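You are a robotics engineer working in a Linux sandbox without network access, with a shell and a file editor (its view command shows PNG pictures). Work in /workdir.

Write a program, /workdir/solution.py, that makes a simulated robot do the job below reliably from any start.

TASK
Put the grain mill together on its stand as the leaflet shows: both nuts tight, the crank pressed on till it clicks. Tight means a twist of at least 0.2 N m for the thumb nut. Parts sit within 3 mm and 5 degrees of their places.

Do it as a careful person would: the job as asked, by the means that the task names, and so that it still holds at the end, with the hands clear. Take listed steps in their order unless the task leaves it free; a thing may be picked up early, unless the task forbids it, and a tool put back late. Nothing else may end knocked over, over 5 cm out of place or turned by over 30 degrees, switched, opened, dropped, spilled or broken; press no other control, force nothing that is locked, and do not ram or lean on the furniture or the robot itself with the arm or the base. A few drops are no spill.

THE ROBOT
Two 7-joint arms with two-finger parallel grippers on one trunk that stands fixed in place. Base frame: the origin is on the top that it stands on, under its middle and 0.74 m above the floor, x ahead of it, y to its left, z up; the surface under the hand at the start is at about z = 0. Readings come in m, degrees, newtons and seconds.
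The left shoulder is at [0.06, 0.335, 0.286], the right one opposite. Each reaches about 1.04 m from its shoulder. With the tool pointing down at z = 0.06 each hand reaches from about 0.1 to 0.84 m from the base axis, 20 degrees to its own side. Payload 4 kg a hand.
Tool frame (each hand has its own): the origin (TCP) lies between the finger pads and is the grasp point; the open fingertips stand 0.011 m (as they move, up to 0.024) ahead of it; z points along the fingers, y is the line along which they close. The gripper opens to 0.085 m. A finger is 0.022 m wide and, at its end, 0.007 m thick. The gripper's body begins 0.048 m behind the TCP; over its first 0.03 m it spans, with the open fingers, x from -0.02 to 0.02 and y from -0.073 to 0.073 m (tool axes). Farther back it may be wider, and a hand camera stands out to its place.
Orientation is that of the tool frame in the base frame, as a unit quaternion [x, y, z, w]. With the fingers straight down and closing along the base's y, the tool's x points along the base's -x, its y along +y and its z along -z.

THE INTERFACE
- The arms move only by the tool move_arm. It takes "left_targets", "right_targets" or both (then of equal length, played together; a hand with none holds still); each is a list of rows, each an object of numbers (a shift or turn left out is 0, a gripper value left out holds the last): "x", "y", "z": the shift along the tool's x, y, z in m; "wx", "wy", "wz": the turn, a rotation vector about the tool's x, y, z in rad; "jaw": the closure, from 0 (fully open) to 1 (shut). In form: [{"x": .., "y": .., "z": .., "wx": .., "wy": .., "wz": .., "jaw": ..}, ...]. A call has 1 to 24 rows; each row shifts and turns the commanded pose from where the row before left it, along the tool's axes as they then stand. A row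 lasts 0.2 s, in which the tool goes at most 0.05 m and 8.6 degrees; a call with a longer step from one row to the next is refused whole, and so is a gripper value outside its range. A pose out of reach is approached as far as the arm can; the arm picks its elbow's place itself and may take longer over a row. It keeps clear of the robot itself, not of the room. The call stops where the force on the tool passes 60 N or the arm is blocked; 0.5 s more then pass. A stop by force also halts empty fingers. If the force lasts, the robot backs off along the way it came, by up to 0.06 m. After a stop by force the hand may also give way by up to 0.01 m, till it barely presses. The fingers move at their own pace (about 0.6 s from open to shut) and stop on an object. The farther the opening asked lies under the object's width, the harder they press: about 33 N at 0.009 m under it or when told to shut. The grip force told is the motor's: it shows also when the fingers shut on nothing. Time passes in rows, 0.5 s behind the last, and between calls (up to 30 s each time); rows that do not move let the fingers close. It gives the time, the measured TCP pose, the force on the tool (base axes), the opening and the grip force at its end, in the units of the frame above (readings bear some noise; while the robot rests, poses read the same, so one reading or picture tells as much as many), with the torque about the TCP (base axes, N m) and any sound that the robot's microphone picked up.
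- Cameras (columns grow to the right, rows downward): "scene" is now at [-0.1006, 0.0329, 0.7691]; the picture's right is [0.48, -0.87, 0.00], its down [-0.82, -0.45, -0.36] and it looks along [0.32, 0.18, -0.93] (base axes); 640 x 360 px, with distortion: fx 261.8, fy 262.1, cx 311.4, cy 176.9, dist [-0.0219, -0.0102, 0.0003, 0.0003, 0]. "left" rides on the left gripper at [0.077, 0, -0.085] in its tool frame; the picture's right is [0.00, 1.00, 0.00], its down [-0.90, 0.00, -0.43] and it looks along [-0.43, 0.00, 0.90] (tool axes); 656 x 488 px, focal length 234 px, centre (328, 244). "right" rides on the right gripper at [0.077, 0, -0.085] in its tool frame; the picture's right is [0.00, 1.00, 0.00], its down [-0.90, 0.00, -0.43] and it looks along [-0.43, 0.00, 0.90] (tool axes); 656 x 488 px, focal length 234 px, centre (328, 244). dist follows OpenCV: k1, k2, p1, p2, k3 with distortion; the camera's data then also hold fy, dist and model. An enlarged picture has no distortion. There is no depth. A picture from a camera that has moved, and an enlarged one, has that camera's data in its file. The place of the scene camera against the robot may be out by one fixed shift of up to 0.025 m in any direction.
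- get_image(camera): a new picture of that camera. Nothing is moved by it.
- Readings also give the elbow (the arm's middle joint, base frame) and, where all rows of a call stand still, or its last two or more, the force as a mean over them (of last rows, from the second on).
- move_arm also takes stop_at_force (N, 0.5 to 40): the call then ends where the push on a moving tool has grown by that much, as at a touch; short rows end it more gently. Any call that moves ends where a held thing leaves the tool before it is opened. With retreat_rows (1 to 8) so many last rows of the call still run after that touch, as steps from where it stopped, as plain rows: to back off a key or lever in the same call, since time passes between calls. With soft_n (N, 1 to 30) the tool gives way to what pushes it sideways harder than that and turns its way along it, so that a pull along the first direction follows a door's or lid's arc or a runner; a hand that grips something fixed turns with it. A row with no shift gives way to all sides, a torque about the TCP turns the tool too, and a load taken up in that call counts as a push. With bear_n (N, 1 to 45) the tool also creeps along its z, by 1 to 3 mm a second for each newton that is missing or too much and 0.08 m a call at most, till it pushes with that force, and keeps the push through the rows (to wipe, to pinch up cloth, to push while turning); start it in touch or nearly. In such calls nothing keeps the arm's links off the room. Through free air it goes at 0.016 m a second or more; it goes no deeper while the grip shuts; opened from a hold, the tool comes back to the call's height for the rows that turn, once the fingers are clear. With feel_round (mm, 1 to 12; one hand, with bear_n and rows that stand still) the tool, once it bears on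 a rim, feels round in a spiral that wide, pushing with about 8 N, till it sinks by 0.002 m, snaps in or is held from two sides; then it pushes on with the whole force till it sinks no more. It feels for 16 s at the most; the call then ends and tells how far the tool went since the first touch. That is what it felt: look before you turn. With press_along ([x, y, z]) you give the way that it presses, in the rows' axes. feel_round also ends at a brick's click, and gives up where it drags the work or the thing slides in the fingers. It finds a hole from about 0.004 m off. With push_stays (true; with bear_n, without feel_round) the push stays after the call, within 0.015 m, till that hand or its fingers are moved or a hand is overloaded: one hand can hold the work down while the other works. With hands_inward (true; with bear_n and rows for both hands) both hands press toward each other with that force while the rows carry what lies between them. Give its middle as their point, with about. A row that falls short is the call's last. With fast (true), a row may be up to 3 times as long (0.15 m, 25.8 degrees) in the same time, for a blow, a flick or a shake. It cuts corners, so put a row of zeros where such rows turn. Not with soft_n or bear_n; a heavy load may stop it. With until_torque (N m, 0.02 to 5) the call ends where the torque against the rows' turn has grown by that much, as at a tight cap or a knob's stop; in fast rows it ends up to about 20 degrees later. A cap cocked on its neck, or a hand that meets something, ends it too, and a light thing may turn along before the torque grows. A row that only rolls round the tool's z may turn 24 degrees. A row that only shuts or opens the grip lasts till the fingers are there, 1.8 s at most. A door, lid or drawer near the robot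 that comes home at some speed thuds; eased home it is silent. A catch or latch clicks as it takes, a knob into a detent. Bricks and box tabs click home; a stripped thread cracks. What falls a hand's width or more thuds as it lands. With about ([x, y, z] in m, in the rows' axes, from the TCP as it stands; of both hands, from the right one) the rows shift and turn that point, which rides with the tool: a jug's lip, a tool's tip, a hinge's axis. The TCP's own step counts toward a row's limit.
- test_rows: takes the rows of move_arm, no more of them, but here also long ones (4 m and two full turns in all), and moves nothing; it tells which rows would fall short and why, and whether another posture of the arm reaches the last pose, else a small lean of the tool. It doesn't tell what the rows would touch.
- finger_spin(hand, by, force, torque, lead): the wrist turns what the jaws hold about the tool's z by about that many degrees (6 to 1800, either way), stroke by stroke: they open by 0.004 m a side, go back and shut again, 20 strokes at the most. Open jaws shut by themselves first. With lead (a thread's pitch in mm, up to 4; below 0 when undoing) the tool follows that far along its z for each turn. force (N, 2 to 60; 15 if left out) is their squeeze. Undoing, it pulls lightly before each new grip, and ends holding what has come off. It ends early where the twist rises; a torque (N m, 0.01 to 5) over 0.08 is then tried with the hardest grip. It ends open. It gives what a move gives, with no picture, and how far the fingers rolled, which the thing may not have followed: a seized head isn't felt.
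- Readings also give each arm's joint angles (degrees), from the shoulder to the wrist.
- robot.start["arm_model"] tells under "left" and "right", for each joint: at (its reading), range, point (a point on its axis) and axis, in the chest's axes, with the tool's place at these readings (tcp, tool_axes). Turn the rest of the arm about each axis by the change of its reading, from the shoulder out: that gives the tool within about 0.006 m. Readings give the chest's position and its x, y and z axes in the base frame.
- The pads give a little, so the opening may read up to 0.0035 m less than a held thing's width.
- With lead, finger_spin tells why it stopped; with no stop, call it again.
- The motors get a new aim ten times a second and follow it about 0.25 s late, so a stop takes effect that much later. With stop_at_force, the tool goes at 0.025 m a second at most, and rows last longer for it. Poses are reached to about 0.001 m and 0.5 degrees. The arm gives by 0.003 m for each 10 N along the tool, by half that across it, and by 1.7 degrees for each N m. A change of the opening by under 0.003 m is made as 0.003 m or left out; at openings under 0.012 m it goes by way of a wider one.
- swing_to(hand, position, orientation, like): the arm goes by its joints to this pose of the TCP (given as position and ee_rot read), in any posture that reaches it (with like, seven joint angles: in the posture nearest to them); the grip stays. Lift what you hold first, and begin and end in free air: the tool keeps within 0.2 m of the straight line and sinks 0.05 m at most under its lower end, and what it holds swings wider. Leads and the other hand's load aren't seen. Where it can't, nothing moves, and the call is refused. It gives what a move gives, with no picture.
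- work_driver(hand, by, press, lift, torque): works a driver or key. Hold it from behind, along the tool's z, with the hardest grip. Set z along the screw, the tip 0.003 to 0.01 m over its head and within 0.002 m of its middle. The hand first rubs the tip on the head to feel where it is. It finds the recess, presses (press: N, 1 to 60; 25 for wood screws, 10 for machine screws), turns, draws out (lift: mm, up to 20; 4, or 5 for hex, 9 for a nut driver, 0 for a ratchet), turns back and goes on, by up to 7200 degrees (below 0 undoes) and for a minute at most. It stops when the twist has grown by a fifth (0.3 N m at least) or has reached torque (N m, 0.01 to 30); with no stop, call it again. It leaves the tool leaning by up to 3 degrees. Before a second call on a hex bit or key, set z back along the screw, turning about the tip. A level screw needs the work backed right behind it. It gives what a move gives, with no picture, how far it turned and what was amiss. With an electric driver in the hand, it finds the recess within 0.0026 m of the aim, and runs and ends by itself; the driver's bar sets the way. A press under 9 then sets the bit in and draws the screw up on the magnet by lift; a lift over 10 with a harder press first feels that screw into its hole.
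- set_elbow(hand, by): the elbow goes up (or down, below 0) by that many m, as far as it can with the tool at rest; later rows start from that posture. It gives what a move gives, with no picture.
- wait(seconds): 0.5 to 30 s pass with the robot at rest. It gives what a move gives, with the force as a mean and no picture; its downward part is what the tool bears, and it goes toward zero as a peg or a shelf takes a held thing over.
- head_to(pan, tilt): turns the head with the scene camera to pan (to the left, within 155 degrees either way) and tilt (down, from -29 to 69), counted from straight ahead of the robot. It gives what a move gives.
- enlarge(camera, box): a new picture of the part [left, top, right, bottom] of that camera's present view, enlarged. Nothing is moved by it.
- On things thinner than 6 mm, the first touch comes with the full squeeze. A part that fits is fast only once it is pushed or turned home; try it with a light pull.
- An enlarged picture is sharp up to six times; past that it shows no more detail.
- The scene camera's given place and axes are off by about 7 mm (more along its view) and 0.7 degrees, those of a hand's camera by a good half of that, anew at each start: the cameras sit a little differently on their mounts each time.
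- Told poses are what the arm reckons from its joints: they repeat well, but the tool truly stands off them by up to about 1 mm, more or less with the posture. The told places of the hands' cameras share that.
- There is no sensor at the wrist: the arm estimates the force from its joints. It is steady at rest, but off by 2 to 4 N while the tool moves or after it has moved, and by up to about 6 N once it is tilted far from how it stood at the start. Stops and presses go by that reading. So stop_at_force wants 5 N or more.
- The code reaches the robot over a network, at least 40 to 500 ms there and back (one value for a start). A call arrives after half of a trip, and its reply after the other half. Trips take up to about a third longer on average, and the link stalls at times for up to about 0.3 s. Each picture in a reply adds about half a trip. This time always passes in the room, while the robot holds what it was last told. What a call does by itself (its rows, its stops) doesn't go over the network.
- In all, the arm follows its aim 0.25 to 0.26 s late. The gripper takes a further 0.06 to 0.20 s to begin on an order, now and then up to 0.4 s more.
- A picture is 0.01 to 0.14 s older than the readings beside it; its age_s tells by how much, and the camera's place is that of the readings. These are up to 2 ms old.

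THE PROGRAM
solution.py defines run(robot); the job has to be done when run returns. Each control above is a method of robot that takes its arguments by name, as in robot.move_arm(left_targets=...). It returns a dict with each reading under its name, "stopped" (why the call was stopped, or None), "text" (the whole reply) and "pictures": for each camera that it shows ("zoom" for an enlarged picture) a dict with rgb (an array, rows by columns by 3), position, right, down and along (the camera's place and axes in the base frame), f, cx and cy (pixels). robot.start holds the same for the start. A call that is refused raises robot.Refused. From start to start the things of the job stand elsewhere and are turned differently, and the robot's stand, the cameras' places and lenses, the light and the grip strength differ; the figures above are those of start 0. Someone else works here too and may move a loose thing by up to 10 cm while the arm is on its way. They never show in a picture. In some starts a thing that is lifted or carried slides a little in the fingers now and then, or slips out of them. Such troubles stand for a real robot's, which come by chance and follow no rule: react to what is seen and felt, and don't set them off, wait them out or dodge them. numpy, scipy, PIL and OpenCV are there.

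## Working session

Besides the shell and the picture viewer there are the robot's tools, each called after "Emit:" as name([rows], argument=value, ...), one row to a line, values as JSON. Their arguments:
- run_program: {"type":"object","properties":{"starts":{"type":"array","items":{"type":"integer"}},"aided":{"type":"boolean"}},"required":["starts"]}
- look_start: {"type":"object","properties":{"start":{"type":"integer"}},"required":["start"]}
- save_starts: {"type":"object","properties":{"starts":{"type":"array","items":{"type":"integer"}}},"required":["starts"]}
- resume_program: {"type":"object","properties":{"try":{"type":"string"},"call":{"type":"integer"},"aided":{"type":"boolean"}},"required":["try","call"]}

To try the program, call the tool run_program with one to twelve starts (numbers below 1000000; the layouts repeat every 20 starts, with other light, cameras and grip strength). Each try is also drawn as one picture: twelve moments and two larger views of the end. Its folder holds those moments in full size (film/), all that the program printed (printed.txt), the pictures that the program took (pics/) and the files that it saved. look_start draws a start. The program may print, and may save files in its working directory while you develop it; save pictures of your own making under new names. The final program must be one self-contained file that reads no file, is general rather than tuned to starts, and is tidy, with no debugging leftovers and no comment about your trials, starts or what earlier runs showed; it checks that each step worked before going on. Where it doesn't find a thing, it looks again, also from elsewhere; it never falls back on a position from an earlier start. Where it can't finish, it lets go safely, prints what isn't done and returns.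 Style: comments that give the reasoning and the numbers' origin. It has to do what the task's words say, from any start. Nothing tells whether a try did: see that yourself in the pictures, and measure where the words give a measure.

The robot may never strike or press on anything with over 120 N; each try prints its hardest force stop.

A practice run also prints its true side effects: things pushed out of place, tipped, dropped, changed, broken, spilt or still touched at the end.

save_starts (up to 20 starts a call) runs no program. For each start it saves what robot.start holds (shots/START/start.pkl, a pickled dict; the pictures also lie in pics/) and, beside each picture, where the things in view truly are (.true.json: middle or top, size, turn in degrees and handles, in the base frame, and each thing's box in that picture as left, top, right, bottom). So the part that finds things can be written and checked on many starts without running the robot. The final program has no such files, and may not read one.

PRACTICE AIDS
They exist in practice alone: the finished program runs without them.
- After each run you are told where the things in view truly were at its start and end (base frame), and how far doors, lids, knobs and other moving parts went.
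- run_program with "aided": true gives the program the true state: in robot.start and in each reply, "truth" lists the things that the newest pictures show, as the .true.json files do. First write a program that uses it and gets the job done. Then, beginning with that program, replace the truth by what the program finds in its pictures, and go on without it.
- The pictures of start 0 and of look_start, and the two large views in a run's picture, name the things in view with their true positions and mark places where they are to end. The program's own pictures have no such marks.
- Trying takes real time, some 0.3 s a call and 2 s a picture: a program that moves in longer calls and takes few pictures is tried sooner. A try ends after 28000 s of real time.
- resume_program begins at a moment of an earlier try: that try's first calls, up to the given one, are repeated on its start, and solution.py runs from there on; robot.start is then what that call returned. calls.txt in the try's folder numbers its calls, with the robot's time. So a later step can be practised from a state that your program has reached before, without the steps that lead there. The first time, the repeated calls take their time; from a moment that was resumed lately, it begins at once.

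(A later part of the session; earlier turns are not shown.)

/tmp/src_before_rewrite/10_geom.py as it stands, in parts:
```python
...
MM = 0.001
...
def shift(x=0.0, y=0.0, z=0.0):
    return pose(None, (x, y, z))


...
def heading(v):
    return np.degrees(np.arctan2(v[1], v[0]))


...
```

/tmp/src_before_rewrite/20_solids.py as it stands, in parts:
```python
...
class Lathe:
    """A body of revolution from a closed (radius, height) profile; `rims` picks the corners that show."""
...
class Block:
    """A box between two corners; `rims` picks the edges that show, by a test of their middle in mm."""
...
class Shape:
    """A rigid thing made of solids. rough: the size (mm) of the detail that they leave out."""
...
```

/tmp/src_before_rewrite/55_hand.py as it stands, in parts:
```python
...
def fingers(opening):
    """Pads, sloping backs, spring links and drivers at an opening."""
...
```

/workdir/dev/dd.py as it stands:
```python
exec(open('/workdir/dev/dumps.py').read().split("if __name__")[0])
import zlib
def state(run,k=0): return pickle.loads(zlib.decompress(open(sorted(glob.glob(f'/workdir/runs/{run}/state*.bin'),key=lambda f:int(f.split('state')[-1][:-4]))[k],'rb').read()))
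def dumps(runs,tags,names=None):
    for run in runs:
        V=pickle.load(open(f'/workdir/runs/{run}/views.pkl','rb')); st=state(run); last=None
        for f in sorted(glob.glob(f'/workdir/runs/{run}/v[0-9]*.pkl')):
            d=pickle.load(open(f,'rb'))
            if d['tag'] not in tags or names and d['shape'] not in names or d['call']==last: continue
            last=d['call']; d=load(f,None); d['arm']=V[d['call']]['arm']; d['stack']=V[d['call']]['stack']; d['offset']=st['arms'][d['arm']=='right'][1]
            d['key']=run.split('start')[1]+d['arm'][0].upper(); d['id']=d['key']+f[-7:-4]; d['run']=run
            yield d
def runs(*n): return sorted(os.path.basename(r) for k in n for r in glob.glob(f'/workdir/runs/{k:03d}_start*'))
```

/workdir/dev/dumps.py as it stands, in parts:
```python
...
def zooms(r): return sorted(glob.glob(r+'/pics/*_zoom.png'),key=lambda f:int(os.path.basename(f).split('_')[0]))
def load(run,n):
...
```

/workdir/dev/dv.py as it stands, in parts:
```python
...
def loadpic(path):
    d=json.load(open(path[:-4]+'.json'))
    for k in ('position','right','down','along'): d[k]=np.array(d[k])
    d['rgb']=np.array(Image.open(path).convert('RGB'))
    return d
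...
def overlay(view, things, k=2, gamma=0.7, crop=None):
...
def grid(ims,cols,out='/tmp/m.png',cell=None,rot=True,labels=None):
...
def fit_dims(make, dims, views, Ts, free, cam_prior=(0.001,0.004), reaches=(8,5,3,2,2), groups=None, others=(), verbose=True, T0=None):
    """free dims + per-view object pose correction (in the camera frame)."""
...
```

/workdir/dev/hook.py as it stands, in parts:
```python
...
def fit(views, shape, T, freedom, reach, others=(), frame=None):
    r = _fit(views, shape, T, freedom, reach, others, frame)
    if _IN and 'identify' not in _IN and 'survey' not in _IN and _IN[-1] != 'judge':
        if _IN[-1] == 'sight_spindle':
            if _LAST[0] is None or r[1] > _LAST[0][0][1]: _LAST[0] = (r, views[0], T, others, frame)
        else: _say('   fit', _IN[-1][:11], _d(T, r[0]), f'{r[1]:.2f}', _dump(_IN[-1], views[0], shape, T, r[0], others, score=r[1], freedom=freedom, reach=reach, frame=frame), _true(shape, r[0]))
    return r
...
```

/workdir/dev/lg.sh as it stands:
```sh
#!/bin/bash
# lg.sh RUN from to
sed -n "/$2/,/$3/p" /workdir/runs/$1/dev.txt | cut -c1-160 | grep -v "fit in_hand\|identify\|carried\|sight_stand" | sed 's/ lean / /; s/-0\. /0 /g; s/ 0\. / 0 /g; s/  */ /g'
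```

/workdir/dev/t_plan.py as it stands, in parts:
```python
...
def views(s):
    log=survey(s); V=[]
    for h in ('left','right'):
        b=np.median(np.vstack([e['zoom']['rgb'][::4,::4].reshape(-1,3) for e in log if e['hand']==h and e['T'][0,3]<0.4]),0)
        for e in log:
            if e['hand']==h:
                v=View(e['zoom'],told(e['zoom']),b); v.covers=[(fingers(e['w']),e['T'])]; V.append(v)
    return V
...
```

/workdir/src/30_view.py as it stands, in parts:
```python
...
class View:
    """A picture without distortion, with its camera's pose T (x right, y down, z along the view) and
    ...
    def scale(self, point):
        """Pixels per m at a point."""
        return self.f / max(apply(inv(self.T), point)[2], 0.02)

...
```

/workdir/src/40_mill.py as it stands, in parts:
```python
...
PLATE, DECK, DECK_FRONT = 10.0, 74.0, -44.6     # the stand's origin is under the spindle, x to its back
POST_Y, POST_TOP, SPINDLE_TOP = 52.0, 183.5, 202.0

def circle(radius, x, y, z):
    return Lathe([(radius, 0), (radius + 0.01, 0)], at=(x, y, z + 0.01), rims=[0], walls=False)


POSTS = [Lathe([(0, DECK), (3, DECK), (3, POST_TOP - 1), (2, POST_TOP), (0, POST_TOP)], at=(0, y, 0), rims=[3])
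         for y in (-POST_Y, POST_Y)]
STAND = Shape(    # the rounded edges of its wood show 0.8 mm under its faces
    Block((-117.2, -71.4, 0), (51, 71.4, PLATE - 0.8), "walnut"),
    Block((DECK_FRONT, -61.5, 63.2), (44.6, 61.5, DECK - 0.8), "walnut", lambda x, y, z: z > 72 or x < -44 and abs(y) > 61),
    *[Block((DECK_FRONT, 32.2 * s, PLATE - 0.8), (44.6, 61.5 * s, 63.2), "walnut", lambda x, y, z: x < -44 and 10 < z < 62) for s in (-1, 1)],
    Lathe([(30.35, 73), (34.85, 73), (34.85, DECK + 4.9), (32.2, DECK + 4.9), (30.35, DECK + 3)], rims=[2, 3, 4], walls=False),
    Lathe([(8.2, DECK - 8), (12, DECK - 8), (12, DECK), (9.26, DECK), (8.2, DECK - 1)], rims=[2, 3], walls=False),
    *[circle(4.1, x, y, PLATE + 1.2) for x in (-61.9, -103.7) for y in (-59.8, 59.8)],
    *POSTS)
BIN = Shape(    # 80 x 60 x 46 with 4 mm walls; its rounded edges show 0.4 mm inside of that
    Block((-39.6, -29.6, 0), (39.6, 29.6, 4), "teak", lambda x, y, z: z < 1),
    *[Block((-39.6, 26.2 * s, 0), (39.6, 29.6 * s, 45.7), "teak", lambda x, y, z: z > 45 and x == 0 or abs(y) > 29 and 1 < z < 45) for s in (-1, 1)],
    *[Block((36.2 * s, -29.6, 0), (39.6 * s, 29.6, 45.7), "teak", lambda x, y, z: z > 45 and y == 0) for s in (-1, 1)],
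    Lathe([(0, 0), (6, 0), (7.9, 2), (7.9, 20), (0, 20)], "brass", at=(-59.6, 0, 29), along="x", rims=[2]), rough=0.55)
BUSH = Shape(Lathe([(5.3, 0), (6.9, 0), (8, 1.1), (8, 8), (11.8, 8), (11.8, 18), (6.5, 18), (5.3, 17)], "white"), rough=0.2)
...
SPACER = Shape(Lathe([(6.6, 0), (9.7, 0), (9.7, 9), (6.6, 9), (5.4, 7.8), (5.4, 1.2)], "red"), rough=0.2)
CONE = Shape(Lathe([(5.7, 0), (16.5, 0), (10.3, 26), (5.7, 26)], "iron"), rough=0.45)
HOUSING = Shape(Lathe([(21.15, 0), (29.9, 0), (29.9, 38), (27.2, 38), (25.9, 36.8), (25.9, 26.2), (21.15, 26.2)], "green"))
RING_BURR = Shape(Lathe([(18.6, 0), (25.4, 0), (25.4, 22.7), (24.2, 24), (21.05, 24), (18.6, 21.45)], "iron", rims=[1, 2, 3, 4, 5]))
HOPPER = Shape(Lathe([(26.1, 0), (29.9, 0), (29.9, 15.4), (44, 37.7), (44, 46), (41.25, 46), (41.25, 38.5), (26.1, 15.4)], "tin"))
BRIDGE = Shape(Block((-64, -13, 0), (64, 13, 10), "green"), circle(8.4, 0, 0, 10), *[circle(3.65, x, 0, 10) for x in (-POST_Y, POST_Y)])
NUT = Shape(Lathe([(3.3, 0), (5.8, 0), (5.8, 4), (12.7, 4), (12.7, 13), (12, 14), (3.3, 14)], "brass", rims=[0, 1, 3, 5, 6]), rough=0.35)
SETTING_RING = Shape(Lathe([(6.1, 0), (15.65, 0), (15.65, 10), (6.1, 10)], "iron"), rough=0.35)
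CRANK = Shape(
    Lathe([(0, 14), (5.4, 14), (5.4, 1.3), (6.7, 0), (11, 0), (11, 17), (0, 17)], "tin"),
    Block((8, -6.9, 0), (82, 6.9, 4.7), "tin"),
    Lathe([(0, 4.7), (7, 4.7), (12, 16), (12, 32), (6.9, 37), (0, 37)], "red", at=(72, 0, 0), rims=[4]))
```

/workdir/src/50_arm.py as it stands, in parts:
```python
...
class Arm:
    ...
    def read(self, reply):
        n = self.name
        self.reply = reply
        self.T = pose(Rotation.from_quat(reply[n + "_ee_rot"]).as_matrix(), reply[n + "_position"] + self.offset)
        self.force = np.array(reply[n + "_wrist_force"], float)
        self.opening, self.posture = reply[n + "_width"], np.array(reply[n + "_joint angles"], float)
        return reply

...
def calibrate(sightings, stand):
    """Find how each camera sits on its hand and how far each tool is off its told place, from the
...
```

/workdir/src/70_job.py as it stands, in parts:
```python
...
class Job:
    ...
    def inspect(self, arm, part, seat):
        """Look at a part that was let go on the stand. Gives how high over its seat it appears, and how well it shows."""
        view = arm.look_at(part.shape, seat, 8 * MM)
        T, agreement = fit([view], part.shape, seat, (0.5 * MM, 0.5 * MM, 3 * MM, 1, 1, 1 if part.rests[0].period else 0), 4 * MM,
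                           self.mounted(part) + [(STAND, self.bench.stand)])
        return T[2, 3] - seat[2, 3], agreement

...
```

```bash
cd /workdir; dev/lg.sh 017_start0 "== bridge" "ZZZ" | cut -c1-200 | head -120; cat dev/m_stand2.py; cat dev/m_parts.py | head -60
```

```text
[445 988] == bridge MB 579
[445 988] route right tilt -0 pick 1.6 place 1.0 
[452 1011] judge [-0.2 0.7 0 ] [ 0 0 -0.] 0.71 v073 err [0.7 0.1 0 ] 0.0/0
[455 1015] judge [-0.5 -0.2 0 ] [ 0 0 -0.1] 0.52 v074 err [ 0.2 -0.1 0 ] 0.0/0
[462 1021] fit note_grasp [ 0.1 0.2 0 ] [0 0 0.1] 0.46 v075 err [0.2 0.2 0 ] 0.3/0
[463 1023] taken, opening 26.0
[468 1029] gauge slid 0.09 agreement 0.81 err [0.1 0.8 0.1] 0.2/0
[470 1029] spindle top [0. 0 0.] 0.00 v079 err [ 0.4 -0.1 0 ] 0.0/0
[471 1029] fit sight_posts [-0.1 -0.4 0 ] [ 0 0 -0.] 0.90 v080 
[475 1038] lowered to [ 0.3 0.2 -0.1]
[476 1040] pressed () {'force': 12} [ 0.4 0.3 -0.1] F [-1.8 -3.7 11.3] None
[480 1044] fit inspect [ 0.2 -0.7 -1. ] [ 0.5 -0.1 0.2] 0.86 v081 err [ 0.6 -0.9 -1. ] 0.5/0
[480 1044] == left thumb nut MB 579
[480 1044] route right tilt -0 pick 0.9 place 1.0 
[486 1052] judge [-0.9 -1. 0 ] [0. 0 0.] 0.72 v082 err [-0.1 -0.2 0 ] 0.0/0
[489 1055] judge [0.4 0.5 0 ] [0. 0 0.] 0.70 v083 err [ 0.3 0.3 0 ] 0.0/0
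[496 1061] fit note_grasp [-0.3 -0.2 0 ] [0 0 -0.] 0.72 v084 err [ 0.4 0.5 0 ] 0.3/0
[497 1063] taken, opening 25.5
[502 1068] gauge slid 0.06 agreement 0.70 err [ 0.7 -0.3 -0.2] 0.4/0
[504 1068] fit sight_posts [-0.4 -0.4 0 ] [0. 0 0.] 0.79 v088 
[508 1075] stop: row 11 (right hand): TOUCH by as mu | F [ 0.4 0.3 -1.1] z 203.3 {}
[508 1075] lowered to [ 0 -0.2 5.9]
[509 1077] pressed () {'force': 12} [ 0 -0.1 5.8] F [-2. -3.4 11.4] None
[512 1264] stop: the twist at the wrist rose to the torque asked for | F [-0.6 -1.6 -2.6] z 196.9 {'fingers rolled': 508.0, 'strokes': 5}
[516 1268] fit inspect [-0.1 0.1 -0.8] [ 0.1 0.1 0 ] 0.65 v089 err [0.3 0.2 0.2] 0.1/0
[516 1268] == right thumb nut MB 579
[516 1268] route left tilt -0 pick 0.5 place 0.8 
[523 1284] judge [ 0.5 1.4 0 ] [0. 0 0.] 0.55 v090 err [ 0.8 1.2 0 ] 0.0/0
[526 1288] judge [-0.1 -0.9 0 ] [0. 0 0.] 0.46 v091 err [ 0.7 0.3 0 ] 0.0/0
[533 1294] fit note_grasp [ 0 -0.2 0 ] [0 0 -0.] 0.57 v092 err [ 1. -0.3 0 ] 0.4/1
[534 1296] taken, opening 25.3
[539 1301] gauge slid 0.09 agreement 0.66 err [0.7 0.7 0.1] 0.2/1
[541 1301] fit sight_posts [-0.5 0.4 0 ] [0. 0 0.] 0.58 v096 
[545 1308] stop: row 10 (left hand): TOUCH by as muc | F [-0.6 -1.5 0 ] z 202.8 {}
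[545 1308] lowered to [-0.4 -0.3 6.1]
[546 1310] pressed () {'force': 12} [-0.4 -0.3 6.1] F [-3.3 1.5 12.8] None
[549 1483] stop: it turns too hard, or the strokes slip, at about 0.32 N m | F [-0.7 -1.4 0 ] z 196.9 {'fingers rolled': 232.0, 'strokes': 6}
[553 1486] fit inspect [-0.1 0 0.5] [-0.2 0.1 0 ] 0.58 v097 err [ 0.6 0.4 -0.5] 0.2/0
[553 1486] == upper bush MB 579
[553 1486] route left tilt -0 pick 0.5 place 1.2 
[559 1498] judge [-0.1 -0.1 0 ] [0. 0 0.] 0.60 v098 err [ 0.5 0.9 0 ] 0.0/0
[562 1502] judge [ 0 -0.7 0 ] [0. 0 0.] 0.48 v099 err [ 0.5 0.2 0 ] 0.0/0
[569 1508] fit note_grasp [0 0.2 0 ] [ 0 0 -0.] 0.49 v100 err [0.7 0.2 0 ] 0.2/0
[570 1510] taken, opening 23.9
[575 1517] gauge slid 0.06 agreement 0.54 err [-0.2 0.4 -0.4] 0.2/0
[577 1517] spindle top [-1.2 -0.2 0 ] 0.75 v104 err [ 0.1 0.3 0 ] 0.5/0
[581 1525] stop: row 18 (left hand): TOUCH by as muc | F [-0.1 -1.5 0.8] z 200.9 {}
[581 1525] lowered to [-0.4 -0.4 7.1]
[582 1527] pressed () {'force': 12} [0 -0.4 0.1] F [-2.8 1.2 13.1] None
[586 1531] fit inspect [ 0 -0.4 1.2] [ 0.5 0 0 ] 0.72 v105 err [0.8 0.2 1.2] 0.5/1
[586 1531] == setting ring MB 579
[586 1531] route left tilt -0 pick 0.8 place 1.2 
[592 1538] judge [ 1.1 -1.3 0 ] [0. 0 0.] 0.44 v106 err [ 1. 0 -0.] 0.0/0
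[595 1542] judge [ 0.2 -0.5 0 ] [0. 0 0.] 0.37 v107 err [ 1.2 -0.5 0 ] 0.0/0
[602 1549] fit note_grasp [-0.4 0.3 0 ] [ 0 0 -0.] 0.38 v108 err [-0.1 0.2 0 ] 0.4/0
[603 1550] taken, opening 31.3
[608 1557] gauge slid 0.44 agreement 0.43 err [-0.2 0.2 -0.7] 0.2/0
[610 1557] spindle top [-0.5 -0.4 0 ] 0.73 v112 err [-0.1 0.7 0 ] 0.2/0
[614 1564] lowered to [ 0.7 -0.5 -0.2]
[615 1566] pressed () {'force': 12} [ 0.9 -0.6 -0.2] F [-0.7 -0.6 11.5] None
[619 1570] fit inspect [ 0.4 0.1 -1.2] [-0.3 0.4 0 ] 0.38 v113 err [-0.4 1.1 -1.2] 0.5/1
[619 1570] == crank MB 579
[619 1570] route right tilt 35 pick 2.5 place 0.8 via spot
[626 1587] judge [-1.5 -0.5 0 ] [0. 0 0.1] 0.71 v114 err [-1. 0.4 -0.5] 88.0/88
[629 1590] judge [0.3 0.2 0 ] [0 0 -0.] 0.44 v115 err [-0.7 0.6 -0.5] 88.0/88
[636 1597] fit note_grasp [ 0.6 0.3 0 ] [0. 0 0.1] 0.45 v116 err [-0.2 0.7 -0.4] 88.1/88
[637 1599] taken, opening 23.9
[641 1604] gauge slid 0.18 agreement 0.64 err [ 1.8 0.1 -0.1] 0.2/0
[643 1608] stop: row 8 (right hand): TOUCH by as muc | F [0.5 1.3 1.3] z 29.6 {}
[644 1610] pressed (6,) {} [ 243. -155.2 29.6] F [0.6 0.9 4. ] None
[646 1613] route left tilt -0 pick 0.7 place 1.3 
[653 1632] judge [-0.4 1.9 0 ] [ 0 0 0.7] 0.61 v119 err [ 2. 0.6 -0.5] 0.0/0
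[656 1636] judge [-0.4 0.2 0 ] [0 0 -0.1] 0.51 v120 err [ 1.5 0.9 -0.5] 0.0/0
[663 1643] fit note_grasp [ 0.1 -0.3 0 ] [ 0 0 -0.1] 0.60 v121 err [ 1.2 0 -0.6] 0.1/0
[664 1644] taken, opening 21.6
[669 1650] gauge slid 0.13 agreement 0.71 err [-0.1 -0.3 -0.5] 0.3/0
[671 1650] spindle top [-6.4 0.5 0 ] 0.30 v125 err [-2.2 0.9 -0.1] 2.8/0
[675 1656] stop: row 7 (left hand): TOUCH by as much | F [-0.6 -1. 1.7] z 228.4 {}
[675 1656] lowered to [-5.4 -0.1 14. ]
[676 1658] pressed () {'force': 12} [-4.5 -0.7 13.8] F [ 0.9 -1.1 12.4] None
[679 1661] gauge slid 0.18 agreement 0.73 err [ 0.2 0.1 -0.5] 0.5/1
[681 1661] spindle top [-6.3 1. 0 ] 0.25 v128 err [-2.2 0.7 -0.1] 2.7/0
[684 1665] stop: row 4 (left hand): TOUCH by as much | F [-0.6 0.3 0.7] z 228.2 {}
[684 1665] lowered to [-6.3 1. 13.8]
[685 1667] pressed () {'force': 12} [-6. 1. 13.8] F [ 1.3 -0.1 12. ] None
[688 1670] gauge slid 0.11 agreement 0.72 err [ 0.5 0.3 0 ] 0.7/1
[690 1670] spindle top [-5.5 3.5 0 ] 0.36 v131 err [-2.3 2.7 -0.1] 2.8/0
[693 1674] stop: row 4 (left hand): TOUCH by as much | F [ 1.2 -1.2 0.6] z 228.1 {}
[693 1674] lowered to [-6.5 3.1 13.7]
[694 1677] pressed () {'force': 12} [-5.7 2.9 13.5] F [ 1.5 0.7 12.8] None
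[694 1677] MISHAP in press_on/thread the crank stays 14 mm over its seat
[694 1677] put back
[698 1681] gauge slid 0.13 agreement 0.62 err [ 0.9 -0.5 -0.3] 0.6/1
[700 1684] stop: row 7 (left hand): TOUCH by as much | F [-0.1 -0.4 0.1] z 26.0 {}
[701 1687] pressed (6,) {} [227.8 -83.8 26. ] F [0.1 0 5.8] None
[703 1689] route left tilt -0 pick 0.6 place 1.3 
[709 1695] judge [-2.3 4.8 0 ] [0 0 -0.3] 0.50 v133 err [ 0.6 1.7 -0.5] 0.0/0
[712 1699] judge [ 0.2 -1.2 0 ] [0 0 -0.1] 0.58 v134 err [ 0.7 0.5 -0.5] 0.0/0
[719 1706] fit note_grasp [0 0.3 0 ] [ 0 0 -0.4] 0.59 v135 err [ 0.7 0.3 -0.5] 0.0/0
[720 1708] taken, opening 21.6
[725 1714] gauge slid 0.16 agreement 0.71 err [ 0.4 1.1 -0.2] 0.2/0
[727 1714] spindle top [ 1.8 -1.9 0 ] 0.88 v139 err [ 1.8 0.2 0 ] 1.1/0
[731 1720] stop: row 7 (left hand): TOUCH by as much | F [0.7 1.4 2.2] z 226.2 {}
[731 1720] lowered to [ 1.4 -2.3 12. ]
[732 1722] pressed () {'force': 12} [ 2. -2.6 12. ] F [-3.2 3.3 11.5] None
[733 1724] stop: row 8 (left hand): it sank and bears again, or is held from | F [-0.4 -0.9 1.5] z 214.4 {'ince the first touch': [-0.0021, 0.002, -0.0119],
[733 1724] pressed () {'force': 20, 'feel_round': 2} [ 0.1 -1. 0.2] F [-0.4 -0.9 1.5] snap
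[737 1728] fit inspect [-0.5 -0.8 0.1] [-0.6 -0.4 0.6] 0.83 v140 err [ 0.7 1.1 0 ] 0.8/0
[741 1734] pressed (15,) {} [382.6 50.1 229.2] F [ 0.2 1.6 14.4] None
[742 1736] pressed (30,) {} [382.9 50. 229. ] F [-2.8 3.4 30.9] None
[743 1738] pressed (45,) {} [383.2 50.1 229.3] F [-5.6 5.9 46. ] None
[747 1742] fit inspect [-0.4 -1.3 -0.2] [-0.7 -0.4 0.6] 0.85 v141 err [ 0.8 0.6 -0.2] 0.8/0
exec(open('/workdir/dev/dd.py').read())
import inspect
def stand(x0=-117.2,x1=51,w=71.4,zp=9.2,df=44.6,dw=61.5,zd=73.2,zu=63.2,sw=32.2,r1=30.35,r2=32.2,r3=34.85,zr=78.9,zr2=77,b1=9.26,b2=12,zb=74,sr=4.1,sx0=-61.9,sx1=-103.7,sy=59.8,sz=11.2,py=52,pt=183.5,pr=2,z0=0):
    return Shape(Block((x0,-w,z0),(x1,w,zp)),Block((-df,-dw,zu),(df,dw,zd),None,lambda x,y,z:z>72 or x<-43 and abs(y)>60),
    *[Block((-df,sw*s,zp),(df,dw*s,zu),None,lambda x,y,z:x<-43 and 12<z<60) for s in (-1,1)],
    Lathe([(r1,73),(r3,73),(r3,zr),(r2,zr),(r1,zr2)],rims=[2,3,4],walls=False),
    Lathe([(8.2,66),(b2,66),(b2,zb),(b1,zb),(8.2,73)],rims=[2,3],walls=False),
    *[circle(sr,x,y,sz) for x in (sx0,sx1) for y in (-sy,sy)],
    *[Lathe([(0,74),(3,74),(3,pt-1),(pr,pt),(0,pt)],at=(0,y,0),rims=[3]) for y in (-py,py)])
V=[];Ts=[]
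for run in runs(17):
    st=state(run); L=pickle.load(open(f'runs/{run}/views.pkl','rb')); Z=zooms(f'runs/{run}')
    for i,e in enumerate(L[:20]):
        cam,off=st['arms'][e['arm']=='right'][:2]
        v=View(loadpic(Z[i]),shift(*off+1.5*MM*UP)@e['tool']@cam); v.covers=[(fingers(e['opening']),e['tool'])]
        if i not in(0,7) and showing(v,STAND,st['stand'])>0.75: V.append(v); Ts.append(st['stand'])
print(len(V))
dims={k:float(q.default) for k,q in inspect.signature(stand).parameters.items()}
d,T=fit_dims(stand,dims,V,Ts,[k for k in dims if k not in('zu',)],cam_prior=(5e-4,5e-4,1.5e-4,1e-3,1e-3,1e-3),reaches=(4,3,2,2))
print(np.mean([(inv(a)@b)[:3,3] for a,b in zip(Ts,T)],0)*1e3)
exec(open('/workdir/dev/dv.py').read())
import inspect
def hand_cover(w):
    w=w/MM; t=tip_ahead(w*MM)/MM; S=[]
    for s in (-1,1):
        S+= [Block((-11.5,s*(w/2-0.3),t-38),(11.5,s*(w/2+8),t+0.5),'f'),Block((-14,s*(w/2+1),t-70),(14,s*(w/2+33),t-36),'f'),Block((-8,s*w/2,t-40),(8,s*(w/2+14),t-6),'f')]
    S.append(Block((-20,-73,-100),(20,73,-47),'f'))
    return Shape(*S)
def bush(ro=11.6,rs=8.1,zs=8,ri=5.3,rc=6.8,zc=16.5,h=18,cs=0.8): return Shape(Lathe([(ri,0),(rs-cs,0),(rs,cs),(rs,zs),(ro,zs),(ro,h),(rc,h),(ri,zc)],'w'))
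def nut(ro=12.8,rs=6,zs=4,ri=3,h=14): return Shape(Lathe([(ri,0),(rs,0),(rs,zs),(ro,zs),(ro,h),(ri,h)],'w'))
def spacer(ro=9.6,ri=5.3,rc=6.6,zc=7.7,h=9): return Shape(Lathe([(ri,0),(ro,0),(ro,h),(rc,h),(ri,zc)],'w'))
def ring(ro=25.3,ri=19.5,rc=21.5,zc=22,h=24): return Shape(Lathe([(ri,0),(ro,0),(ro,h),(rc,h),(ri,zc)],'w'))
def setr(ro=15.7,ri=5.8,h=10): return Shape(Lathe([(ri,0),(ro,0),(ro,h),(ri,h)],'w'))
def cone(ro=16.3,rt=10.3,ri=5.8,h=26): return Shape(Lathe([(ri,0),(ro,0),(rt,h),(ri,h)],'w'))
def housing(ro=29.7,ri=25.7,rc=27.3,zc=36.4,rl=21.5,zl=26,h=38): return Shape(Lathe([(rl,0),(ro,0),(ro,h),(rc,h),(ri,zc),(ri,zl),(rl,zl)],'w'))
def hopper(ro=44,ri=40.3,zb=38,zi=38,rn=29.8,zn=18,rni=25.8,zni=18,h=46): return Shape(Lathe([(rni,0),(rn,0),(rn,zn),(ro,zb),(ro,h),(ri,h),(ri,zi),(rni,zni)],'w'))
def spindle(r=5,rc=9,z0=16,z1=21,h=134,c=1.5,cb=1): return Shape(Lathe([(0,0),(r-cb,0),(r,cb),(r,z0),(rc,z0),(rc,z1),(r,z1),(r,h-c),(r-c,h),(0,h)],'w'))
def bridge(l=64,w=13,h=10,y=52,r=3.6,rm=8.5):
    return Shape(Block((-l,-w,0),(l,w,h),'g'),*[Lathe([(rr,h+.01),(rr+.01,h+.01)],'g',at=(x,0,0),rims=[0],walls=False) for x,rr in((-y,r),(0,rm),(y,r))])
def crank(rh=11,hh=18,rs=5.3,b0=1,b1=6,bw=8,bl=81,k=72,kr0=7,kr=12,kz=22,kr2=11,kz2=32,kt=6,h=37,rsc=7):
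    return Shape(Lathe([(0,14),(rs,14),(rs,1.5),(rsc,0),(rh,0),(rh,hh),(0,hh)],'s'),Block((8,-bw,b0),(bl,bw,b1),'s'),Lathe([(0,b1),(kr0,b1),(kr,kz),(kr2,kz2),(kt,h),(0,h)],'r',at=(k,0,0),rims=[4]))
def binn(l=42,w=30,h=46,t=4,kr=8,kz=28,kl=16):
    return Shape(Block((-l,-w,0),(l,w,4),'b',rims=lambda x,y,z:z<1),Block((-l,-w,0),(l,-w+t,h),'b',rims=lambda x,y,z:z>h-1 and abs(x)<1 or abs(y)>w-1 and 1<z<h-1),Block((-l,w,0),(l,w-t,h),'b',rims=lambda x,y,z:z>h-1 and abs(x)<1 or abs(y)>w-1 and 1<z<h-1),
      Block((-l,-w,0),(-l+t,w,h),'b',rims=lambda x,y,z:z>h-1 and abs(y)<1),Block((l,-w,0),(l-t,w,h),'b',rims=lambda x,y,z:z>h-1 and abs(y)<1))
ML=twist(np.array([-0.0051,-0.0017,0.0065,-0.0035,0.0011,-0.0035]))
log=pickle.load(open('runs/007_start0/log.pkl','rb')); D={e['tag']:e for e in log}
P3='runs/003_start0/pics/'
J={'bush':(bush,(0.184,-0.13,0),['047'],'right'),'nut':(nut,(0.244,-0.126,0),['023'],'right'),'spacer':(spacer,(0.243,0.024,0),['022','050'],None),'ring':(ring,(0.168,-0.016,0),['049'],'right'),
'set':(setr,(0.315,-0.223,0),[],'right'),'cone':(cone,(0.466,0.107,0),['031'],None),'housing':(housing,(0.306,0.397,0),['035','040'],'left'),'hopper':(hopper,(0.433,0.307,0),['034','041'],'left'),
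'spindle':(spindle,(0.428,-0.196,0.014),['056','057','060','021'],'right'),'bridge':(bridge,(0.296,0.163,0),['024','036'],'left'),'crank':(crank,None,['032','052','061'],'right'),'bin':(binn,(0.149,0.1965,0),['039'],'right')}
ims=[];labs=[]
for name in sys.argv[1:]:
    make,p,ex,hold=J[name]
    dims={k:float(q.default) for k,q in inspect.signature(make).parameters.items()}; sh=make(**dims)
    T=shift(*p) if p else None
    if name=='bridge': T=T@turn('z',-6)
    if name=='bin': T=T@turn('z',-4)
    if name=='crank': T=shift(0.429,-0.084,0.012)@turn('z',-120)@turn('x',88)@shift(-0.0365,0,-0.0185)
    V=[];Ts=[]
    for n in ex:
        V.append(View(loadpic(P3+n+'_zoom.png'),ML if n<'045' else None)); Ts.append(T)
    tags=[name+' table'] if name!='spacer' else []
    if hold and name!='bin': tags+=[name+' side0',name+' side-22']+([name+' held'] if name not in('spindle','crank') else [])
    for t in tags:
        e=D[t]; v=View(e['pic'],ML if e['hand']=='left' else None); V.append(v)
        Tt=T
        if 'table' not in t:
            Tt=e['T'][hold]@inv(D[name+' gripped']['T'][hold])@T
            if name=='crank': Tt=Tt
        Ts.append(Tt); v.hand=(hand_cover(e['w'][hold or 'left']),e['T'][hold or 'left'])
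    T2=[]
    for v,T_ in zip(V,Ts):
        a,s=slide(v,sh,T_,0.012,along=v.T[:3,2])
        if hasattr(v,'hand'): v.covers=[(v.hand[0],a@inv(T_)@v.hand[1])]
        a,s=fit([v],sh,a,(.006,.006,.006,1.5,1.5,1.5),0.001); T2.append(a)
    keep={'bush':'h','nut':'h','spacer':'h','ring':'h','set':'h','cone':'h','housing':'h','hopper':'ro','spindle':'h','bridge':'l','crank':'h','bin':'w'}[name]
    print(name)
    d,T3=fit_dims(make,dims,V,T2,[k for k in dims if k!=keep and not(name=='bin' and k[0]=='k')],cam_prior=(0.003,0.015),reaches=(8,6,4,3,2,2))
    for v,t in list(zip(V,T3))[:5]: ims.append(overlay(v,[(make(**d),t)],k=1,crop=True)); labs.append(name)
grid(ims,7,cell=(270,230),labels=labs)
```

View /workdir/runs/017_start0/film.png

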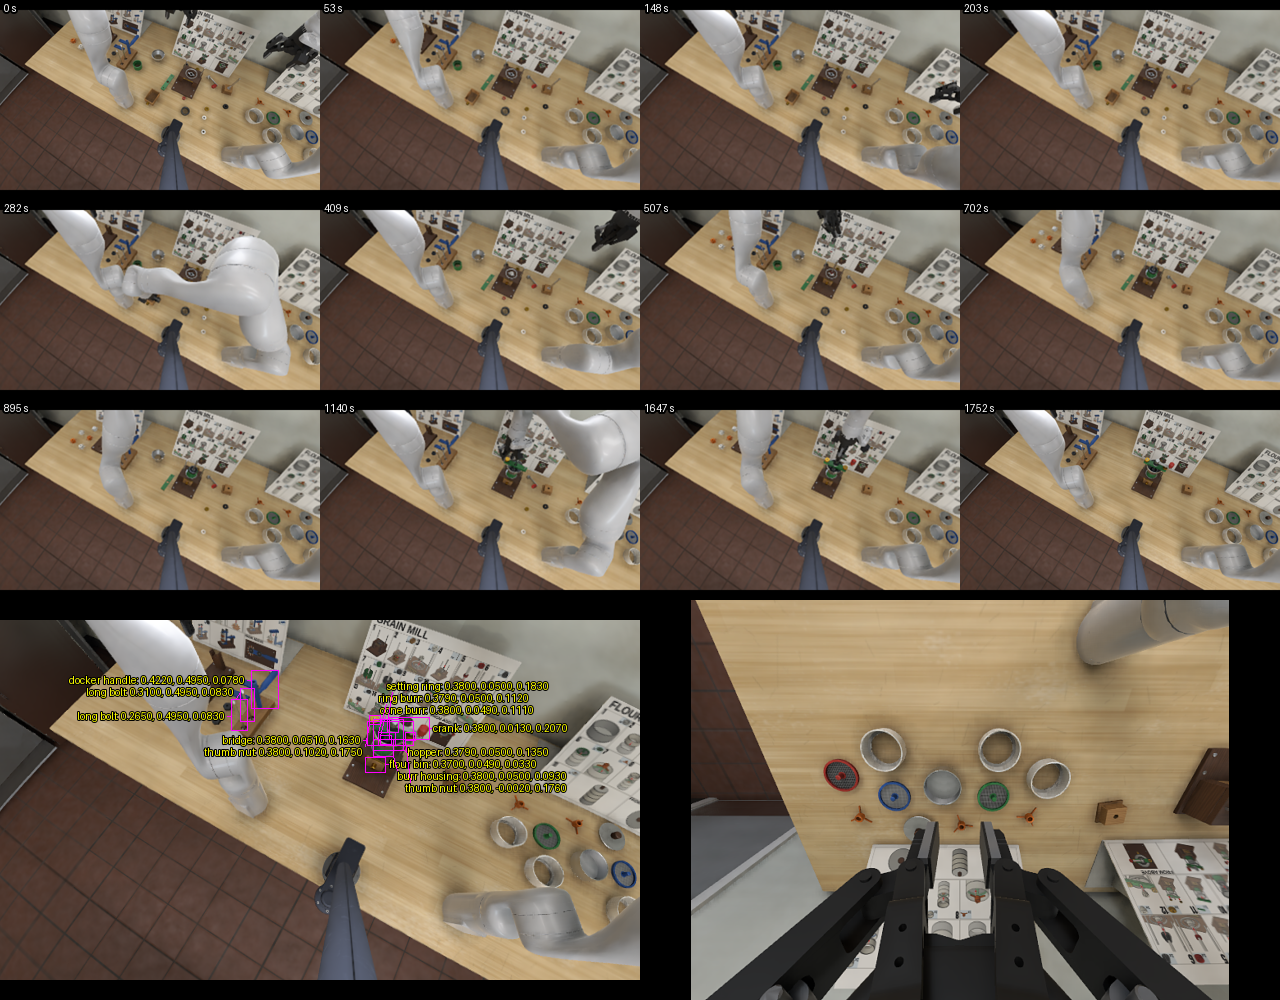

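```bash
cd /workdir; cat dev/recal.py; python3 - <<'E'
import pickle
V=pickle.load(open('/workdir/runs/017_start0/views.pkl','rb'))
print(len(V)); 
for e in V[:22]: print(e['call'],e['arm'],e['stack'],e['tool'][:3,3].round(3))
print([ (t['name'],t['centre']) for t in V[3]['truth']][:3]); print(V[3]['truth'][0])
E
grep -h "^\[.*stand" runs/017*/dev.txt | grep -v sight | cut -c1-220
```

```text
exec(open('/workdir/dev/dv.py').read())
class R: pass
def recal(run):
    s=int(run.split('start')[1]); r=R(); r.start=pickle.load(open(f'/workdir/shots/{s}/start.pkl','rb'))
    arms=[Arm(r,'left'),Arm(r,'right')]; S={}
    for a in arms:
        v=View(r.start['pictures'][a.name]); v.covers=[(fingers(a.opening),a.T)]; S[a]=[v]
    P=sorted(glob.glob(f'/workdir/runs/{run}/pics/*zoom.png'))[:18]
    for i,p in enumerate(P):
        a=arms[0 if i<6 or i>=15 else 1]; v=View(loadpic(p)); v.covers=[(fingers(FULL_OPENING),v.told@inv(a.told_camera))]; S[a].append(v)
    stand=calibrate(S,shift(0.38,0.15 if s==2 else 0.05,0)); return arms,stand
if __name__=='__main__':
  for run in sys.argv[1:]:
    arms,stand=recal(run); pickle.dump([a.mount for a in arms],open(f'/tmp/mount{run.split("start")[1]}.pkl','wb'))
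    print(run,(stand[:3,3]/MM).round(1),round(heading(stand[:,0]),2),[np.r_[a.mount[:3,3]/MM,np.degrees(log_rot(a.mount[:3,:3]))].round(1) for a in arms])
154
0 left ['survey'] [0.26 0.59 0.36]
1 left ['survey'] [0.26 0.59 0.36]
2 left ['survey'] [0.48 0.59 0.36]
3 left ['survey'] [0.48 0.35 0.36]
4 left ['survey'] [0.26 0.35 0.36]
5 left ['survey'] [0.26 0.11 0.36]
6 left ['survey'] [0.48 0.11 0.36]
7 right ['survey'] [ 0.26 -0.59  0.36]
8 right ['survey'] [ 0.26 -0.59  0.36]
9 right ['survey'] [ 0.48 -0.59  0.36]
10 right ['survey'] [ 0.48 -0.35  0.36]
11 right ['survey'] [ 0.26 -0.35  0.36]
12 right ['survey'] [ 0.26 -0.11  0.36]
13 right ['survey'] [ 0.48 -0.11  0.36]
14 right ['survey'] [0.36 0.05 0.29]
15 right ['survey'] [0.36 0.05 0.29]
16 right ['survey'] [0.36 0.05 0.29]
17 left ['survey'] [0.36 0.05 0.29]
18 left ['survey'] [0.36 0.05 0.29]
19 left ['survey'] [0.36 0.05 0.29]
20 right ['mount', 'take', 'spot'] [0.135 0.198 0.307]
21 right ['mount', 'take', 'spot'] [0.134 0.197 0.082]
[('flour bin', [0.141, 0.197, 0.023]), ('bush', [0.184, -0.13, 0.009]), ('spindle', [0.428, -0.196, 0.081])]
{'name': 'flour bin', 'centre': [0.141, 0.197, 0.023], 'size': [0.06, 0.1, 0.046], 'yaw': -94.0, 'tilt': 0, 'foot_top_z': [0.0, 0.046]}
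[ 66  234] stand [380.4  50.3   0. ] -0.02 [(array([ 74.5,  -5.1, -77.8]), array([ 0.1, -0.1, -1.5])), (array([ 77.8,   0. , -86.6]), array([-0.1,  0.1, -1. ]))]
[ 66  236] stand [380.2  50.3   0. ] -0.01 [(array([ 79.1,  -1.2, -84.2]), array([-0.1, -0.3, -1.2])), (array([ 76.7,  -0.5, -86.3]), array([ 0.1,  0.3, -1.2]))]
[ 66  238] stand [379.8  50.7  -0. ] -0.23 [(array([ 70.4,   0. , -73.6]), array([0.8, 0. , 0.2])), (array([ 75.1,  -0.7, -85.1]), array([-0.8, -0.1, -0.9]))]
[ 66  236] stand [379.5  50.4  -0. ] 0.03 [(array([ 77.4,  -2.5, -82.1]), array([-0.7,  0.3, -0.9])), (array([ 74.6,   4.9, -79.2]), array([ 0.7, -0.3, -1.6]))]
```

```bash
cd /workdir; python3 - <<'E'
import sys; sys.path.insert(0,'/workdir/dev'); from ed import ed
ed('40_mill.py', "POST_Y, POST_TOP, SPINDLE_TOP = 52.0, 183.5, 202.0", "POST_Y, POST_TOP, SPINDLE_TOP = 52.0, 185.0, 202.0",
("STAND = Shape(", "BIN = Shape("), '''STAND = Shape(
    Block((-117.6, -71.7, 0), (51.6, 71.7, PLATE), "walnut", lambda x, y, z: z > 9),
    Block((DECK_FRONT, -61.6, 64), (44.6, 61.6, DECK), "walnut", lambda x, y, z: z > 73 or x < -44 and abs(y) > 61 and z > 65),
    *[Block((DECK_FRONT, 32.3 * s, PLATE), (44.6, 61.6 * s, 64), "walnut", lambda x, y, z: x < -44 and 11 < z < 63) for s in (-1, 1)],
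    Lathe([(30.35, DECK), (34.9, DECK), (34.9, 80), (32.15, 80), (30.35, 78.1)], rims=[2, 3, 4], walls=False),
    Lathe([(8.05, 66), (12.1, 66), (12.1, DECK + 0.8), (8.05, DECK + 0.8)], rims=[2, 3], walls=False),
    *[circle(4, x, y, 12.7) for x in (-62, -103.8) for y in (-59.8, 59.8)],
    *POSTS)
''')
E
cat > dev/recal.py <<'E'
exec(open('/workdir/dev/dd.py').read())
class R: pass
def recal(run):
    st=state(run); r=R(); r.start=st['start']; L=pickle.load(open(f'/workdir/runs/{run}/views.pkl','rb')); Z=zooms(f'/workdir/runs/{run}')
    arms={n:Arm(r,n) for n in ('left','right')}; S={a:[] for a in arms.values()}; old={n:st['arms'][n=='right'] for n in arms}
    n0=sum(e['stack']==['survey'] for e in L)
    for i,e in enumerate(L[:n0]):
        a=arms[e['arm']]; v=View(loadpic(Z[i]),e['tool']@a.camera,old[e['arm']][2]); v.covers=[(fingers(e['opening']),e['tool'])]; S[a].append(v)
    stand=calibrate(S,st['stand'])
    def view(i):
        e=L[i]; a=arms[e['arm']]; tool=shift(*a.offset-(old[e['arm']][1] if i>=n0 else 0))@e['tool']
        v=View(loadpic(Z[i]),tool@a.camera,old[e['arm']][2]); v.covers=[(fingers(e['opening']),tool)]; v.tool=tool; v.e=e; return v
    return arms,stand,view,L
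if __name__=='__main__':
  for run in runs(*map(int,sys.argv[1:])):
    arms,stand,view,L=recal(run); old=state(run)['arms']
    print(run,(stand[:3,3]/MM).round(1),round(heading(stand[:,0]),2),[((a.offset/MM).round(1),((a.camera-o[0])[:3,3]/MM).round(1)) for a,o in zip(arms.values(),old)])
    pickle.dump(([(a.camera,a.offset) for a in arms.values()],stand),open(f'/tmp/cal_{run}.pkl','wb'))
E
export OMP_NUM_THREADS=1; time python3 dev/recal.py 17
```

```text
017_start0 [380.3  50.3   0. ] -0.02 [(array([ 0.1, -0.1, -0.1]), array([-0.1, -0. , -0.1])), (array([-0.1,  0.1,  0.2]), array([-0.1,  0. , -0.1]))]
017_start1 [380.1  50.3   0. ] -0.02 [(array([-0.1, -0.3,  0.4]), array([-0.1,  0. , -0.1])), (array([0.1, 0.3, 0.2]), array([-0.1,  0.1, -0.1]))]
017_start3 [379.6  50.4  -0. ] -0.18 [(array([ 0.8,  0.3, -0.1]), array([-0.1, -0.2, -0.1])), (array([-0.8, -0.3,  0.4]), array([-0. , -0.1, -0. ]))]
017_start5 [379.5  50.3  -0. ] 0.07 [(array([-0.7,  0.3,  0.6]), array([-0.1, -0.1, -0.1])), (array([ 0.7, -0.3, -0.3]), array([-0.1, -0. , -0.1]))]
real	0m3.376s
user	0m3.215s
sys	0m0.172s
```

```bash
cd /workdir; cat > dev/m_parts2.py <<'E'
exec(open('/workdir/dev/recal.py').read().split("if __name__")[0])
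import inspect
def bush(ro=11.8,rs=8,zs=8,ri=5.3,rc=6.5,zc=17,h=18): return Shape(Lathe([(ri,0),(6.9,0),(rs,1.1),(rs,zs),(ro,zs),(ro,h),(rc,h),(ri,zc)],'w'))
def nut(ro=12.7,rs=5.8,zs=4,ri=3.3,rt=12,zt=13,h=14): return Shape(Lathe([(ri,0),(rs,0),(rs,zs),(ro,zs),(ro,zt),(rt,h),(ri,h)],'w',rims=[0,1,3,5,6]))
def spacer(ro=9.7,ri=5.4,rc=6.6,zc=7.8,h=9): return Shape(Lathe([(rc,0),(ro,0),(ro,h),(rc,h),(ri,zc),(ri,1.2)],'w'))
def ring(ro=25.4,ri=18.6,rc=21.05,zc=21.45,zo=22.7,rt=24.2,h=24): return Shape(Lathe([(ri,0),(ro,0),(ro,zo),(rt,h),(rc,h),(ri,zc)],'w',rims=[1,2,3,4,5]))
def setr(ro=15.65,ri=6.1,h=10): return Shape(Lathe([(ri,0),(ro,0),(ro,h),(ri,h)],'w'))
def cone(ro=16.5,rt=10.3,ri=5.7,h=26): return Shape(Lathe([(ri,0),(ro,0),(rt,h),(ri,h)],'w'))
def housing(ro=29.9,ri=25.9,rc=27.2,zc=36.8,rl=21.15,zl=26.2,h=38): return Shape(Lathe([(rl,0),(ro,0),(ro,h),(rc,h),(ri,zc),(ri,zl),(rl,zl)],'w'))
def hopper(ro=44,ri=41.25,zb=37.7,zi=38.5,rn=29.9,zn=15.4,rni=26.1,zni=15.4,h=46): return Shape(Lathe([(rni,0),(rn,0),(rn,zn),(ro,zb),(ro,h),(ri,h),(ri,zi),(rni,zni)],'w'))
def bridge(l=64,w=13,h=10,y=52,r=3.65,rm=8.4): return Shape(Block((-l,-w,0),(l,w,h),'g'),circle(rm,0,0,h),*[circle(r,x,0,h) for x in (-y,y)])
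def binn(l=39.6,w=29.6,h=45.7,li=36.2,wi=26.2,kx=-59.6,kz=29,kr=7.9):
    return Shape(Block((-l,-w,0),(l,w,4),'t',lambda x,y,z:z<1),*[Block((-l,wi*s,0),(l,w*s,h),'t',lambda x,y,z:z>44 and abs(x)<1 or abs(y)>w-1 and 1<z<44) for s in(-1,1)],
     *[Block((li*s,-w,0),(l*s,w,h),'t',lambda x,y,z:z>44 and abs(y)<1) for s in(-1,1)],Lathe([(0,0),(6,0),(kr,2),(kr,20),(0,20)],at=(kx,0,kz),along='x',rims=[2]))
def crank(rh=11,hh=17,bw=6.9,b0=0,b1=4.7,bl=82,k=72,kr0=7,kr=12,kz=16,kz2=32,kt=6.9,h=37):
    return Shape(Lathe([(0,14),(5.4,14),(5.4,1.3),(6.7,0),(rh,0),(rh,hh),(0,hh)],'s'),Block((8,-bw,b0),(bl,bw,b1),'s'),Lathe([(0,b1),(kr0,b1),(kr,kz),(kr,kz2),(kt,h),(0,h)],'r',at=(k,0,0),rims=[4]))
J=dict(BUSH=bush,NUT=nut,SPACER=spacer,RING_BURR=ring,SETTING_RING=setr,CONE=cone,HOUSING=housing,HOPPER=hopper,BRIDGE=bridge,BIN=binn,CRANK=crank)
C={run:recal(run) for run in runs(17)}
ims=[];labs=[]
for name in sys.argv[1:] or J:
    make=J[name]; dims={k:float(q.default) for k,q in inspect.signature(make).parameters.items()}; sh=make(**dims); V=[];Ts=[]
    for d in dumps(runs(17),('judge','note_grasp','inspect'),[name]):
        v=C[d['run']][2](d['call']); T=d['T'].copy()
        if d['tag']=='inspect':
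            T=d['T0'].copy(); v.covers=v.covers+d['others']
        elif d['tag']=='note_grasp': T=d['T']
        if d['score']<0.2 or v.scale(T[:3,3])<3000: continue
        T,s=fit([v],sh,T,(2*MM,2*MM,0,0,0,0),2.5*MM)
        if s>0.3: V.append(v); Ts.append(T)
    print(name,len(V),end=' ')
    d,T3=fit_dims(make,dims,V,Ts,list(dims),cam_prior=(1e-3,1e-3,3e-4,3e-3,3e-3,3e-3) if name!='CRANK' else (7e-4,)*3+(6e-3,)*3,reaches=(6,4,3,2,2))
    print('   dz',round(np.mean([(b-a)[2,3] for a,b in zip(Ts,T3)])/MM,2))
    k=int(np.argmax([v.scale(t[:3,3]) for v,t in zip(V,T3)])); ims.append(overlay(V[k],[(make(**d),T3[k])],k=1,crop=True)); labs.append(name)
grid(ims,4,cell=(330,280),labels=labs,rot=False)
E
export OMP_NUM_THREADS=1; time python3 dev/m_parts2.py | grep -v "med res"
```

```text
BUSH 32 ro=12.10(±0.01), rs=8.63(±0.07), zs=7.45(±0.08), ri=5.32(±0.01), rc=6.60(±0.01), zc=16.14(±0.07), h=17.11(±0.07)
   dz 0.05
NUT 32 ro=12.79(±0.03), rs=5.80(±2.00), zs=4.98(±0.22), ri=3.34(±0.02), rt=12.02(±0.02), zt=12.97(±2.00), h=14.11(±0.19)
   dz -0.0
SPACER 16 ro=9.99(±0.02), ri=5.42(±0.01), rc=6.66(±0.01), zc=7.68(±0.29), h=8.49(±0.26)
   dz 0.0
RING_BURR 15 ro=25.37(±0.03), ri=18.58(±0.02), rc=21.02(±0.02), zc=20.96(±0.21), zo=22.44(±0.20), rt=24.18(±0.02), h=23.79(±0.19)
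   dz -0.0
SETTING_RING 16 ro=15.87(±0.02), ri=6.46(±0.03), h=8.96(±0.11)
   dz 0.02
CONE 0 Traceback (most recent call last):
  File "/workdir/dev/m_parts2.py", line 31, in <module>
    d,T3=fit_dims(make,dims,V,Ts,list(dims),cam_prior=(1e-3,1e-3,3e-4,3e-3,3e-3,3e-3) if name!='CRANK' else (7e-4,)*3+(6e-3,)*3,reaches=(6,4,3,2,2))
         ~~~~~~~~^^^^^^^^^^^^^^^^^^^^^^^^^^^^^^^^^^^^^^^^^^^^^^^^^^^^^^^^^^^^^^^^^^^^^^^^^^^^^^^^^^^^^^^^^^^^^^^^^^^^^^^^^^^^^^^^^^^^^^^^^^^^^^^^^^^
  File "<string>", line 60, in fit_dims
ValueError: max() iterable argument is empty

real	0m11.519s
user	0m11.202s
sys	0m0.236s
```

```bash
cd /workdir; python3 - <<'E'
import sys; sys.path.insert(0,'/workdir/dev'); from ed import ed
ed('dev/m_parts2.py',"v.scale(T[:3,3])<3000","v.scale(T[:3,3])<1500",
"rc=6.5,zc=17,h=18): return Shape(Lathe([(ri,0),(6.9,0),(rs,1.1),(rs,zs),(ro,zs),(ro,h),(rc,h),(ri,zc)],'w'))","rc=6.5,zc=16.5,h=17.5,zo=17): return Shape(Lathe([(ri,0),(6.9,0),(rs,1.1),(rs,zs),(ro,zs),(ro,zo),(rc,h),(ri,zc)],'w'))",
"def setr(ro=15.65,ri=6.1,h=10): return Shape(Lathe([(ri,0),(ro,0),(ro,h),(ri,h)],'w'))","def setr(ro=15.65,ri=6.1,h=10,zo=9.5,z0=0.1): return Shape(Lathe([(ri,0),(ro,z0),(ro,zo),(ri,h)],'w'))")
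E
export OMP_NUM_THREADS=1; time python3 dev/m_parts2.py | grep -v "med res"
```

```text
BUSH 32 ro=12.11(±0.01), rs=8.67(±0.06), zs=7.40(±0.08), ri=5.32(±0.01), rc=6.58(±0.01), zc=16.11(±0.07), h=17.28(±0.07), zo=17.00(±0.07)
   dz 0.05
NUT 32 ro=12.79(±0.03), rs=5.80(±2.00), zs=4.98(±0.22), ri=3.34(±0.02), rt=12.02(±0.02), zt=12.97(±2.00), h=14.11(±0.19)
   dz -0.0
SPACER 16 ro=9.99(±0.02), ri=5.42(±0.01), rc=6.66(±0.01), zc=7.68(±0.29), h=8.49(±0.26)
   dz 0.0
RING_BURR 15 ro=25.37(±0.03), ri=18.58(±0.02), rc=21.02(±0.02), zc=20.96(±0.21), zo=22.44(±0.20), rt=24.18(±0.02), h=23.79(±0.19)
   dz -0.0
SETTING_RING 16 ro=15.89(±0.02), ri=6.40(±0.02), h=10.44(±0.15), zo=9.27(±0.14), z0=1.36(±0.18)
   dz -0.01
CONE 16 ro=17.22(±0.03), rt=10.42(±0.05), ri=5.67(±0.03), h=27.04(±0.51)
   dz -0.0
HOUSING 20 ro=29.90(±0.01), ri=25.93(±0.01), rc=27.15(±0.01), zc=36.71(±0.07), rl=20.94(±0.01), zl=25.96(±0.06), h=37.90(±0.08)
   dz 0.02
HOPPER 28 ro=43.97(±0.01), ri=41.20(±0.01), zb=37.07(±0.06), zi=36.96(±0.03), rn=29.18(±0.13), zn=15.40(±2.00), rni=26.00(±0.01), zni=14.77(±0.03), h=44.95(±0.03)
   dz 0.21
BRIDGE 16 l=63.91(±0.06), w=12.96(±0.01), h=9.91(±0.18), y=52.01(±0.06), r=3.66(±0.02), rm=8.44(±0.02)
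   dz -0.01
BIN 16 l=39.89(±0.06), w=29.51(±0.04), h=46.49(±0.16), li=36.72(±0.05), wi=26.32(±0.04), kx=-58.88(±0.14), kz=28.71(±0.24), kr=7.64(±0.06)
   dz -0.0
CRANK 60 rh=10.98(±0.01), hh=17.48(±0.03), bw=6.85(±0.01), b0=0.24(±0.02), b1=4.54(±0.02), bl=81.26(±0.05), k=71.77(±0.04), kr0=6.82(±0.04), kr=11.90(±0.02), kz=15.72(±0.09), kz2=31.69(±0.07), kt=7.05(±0.01), h=36.83(±0.04)
   dz -0.07
real	0m27.279s
user	0m26.761s
sys	0m0.432s
```

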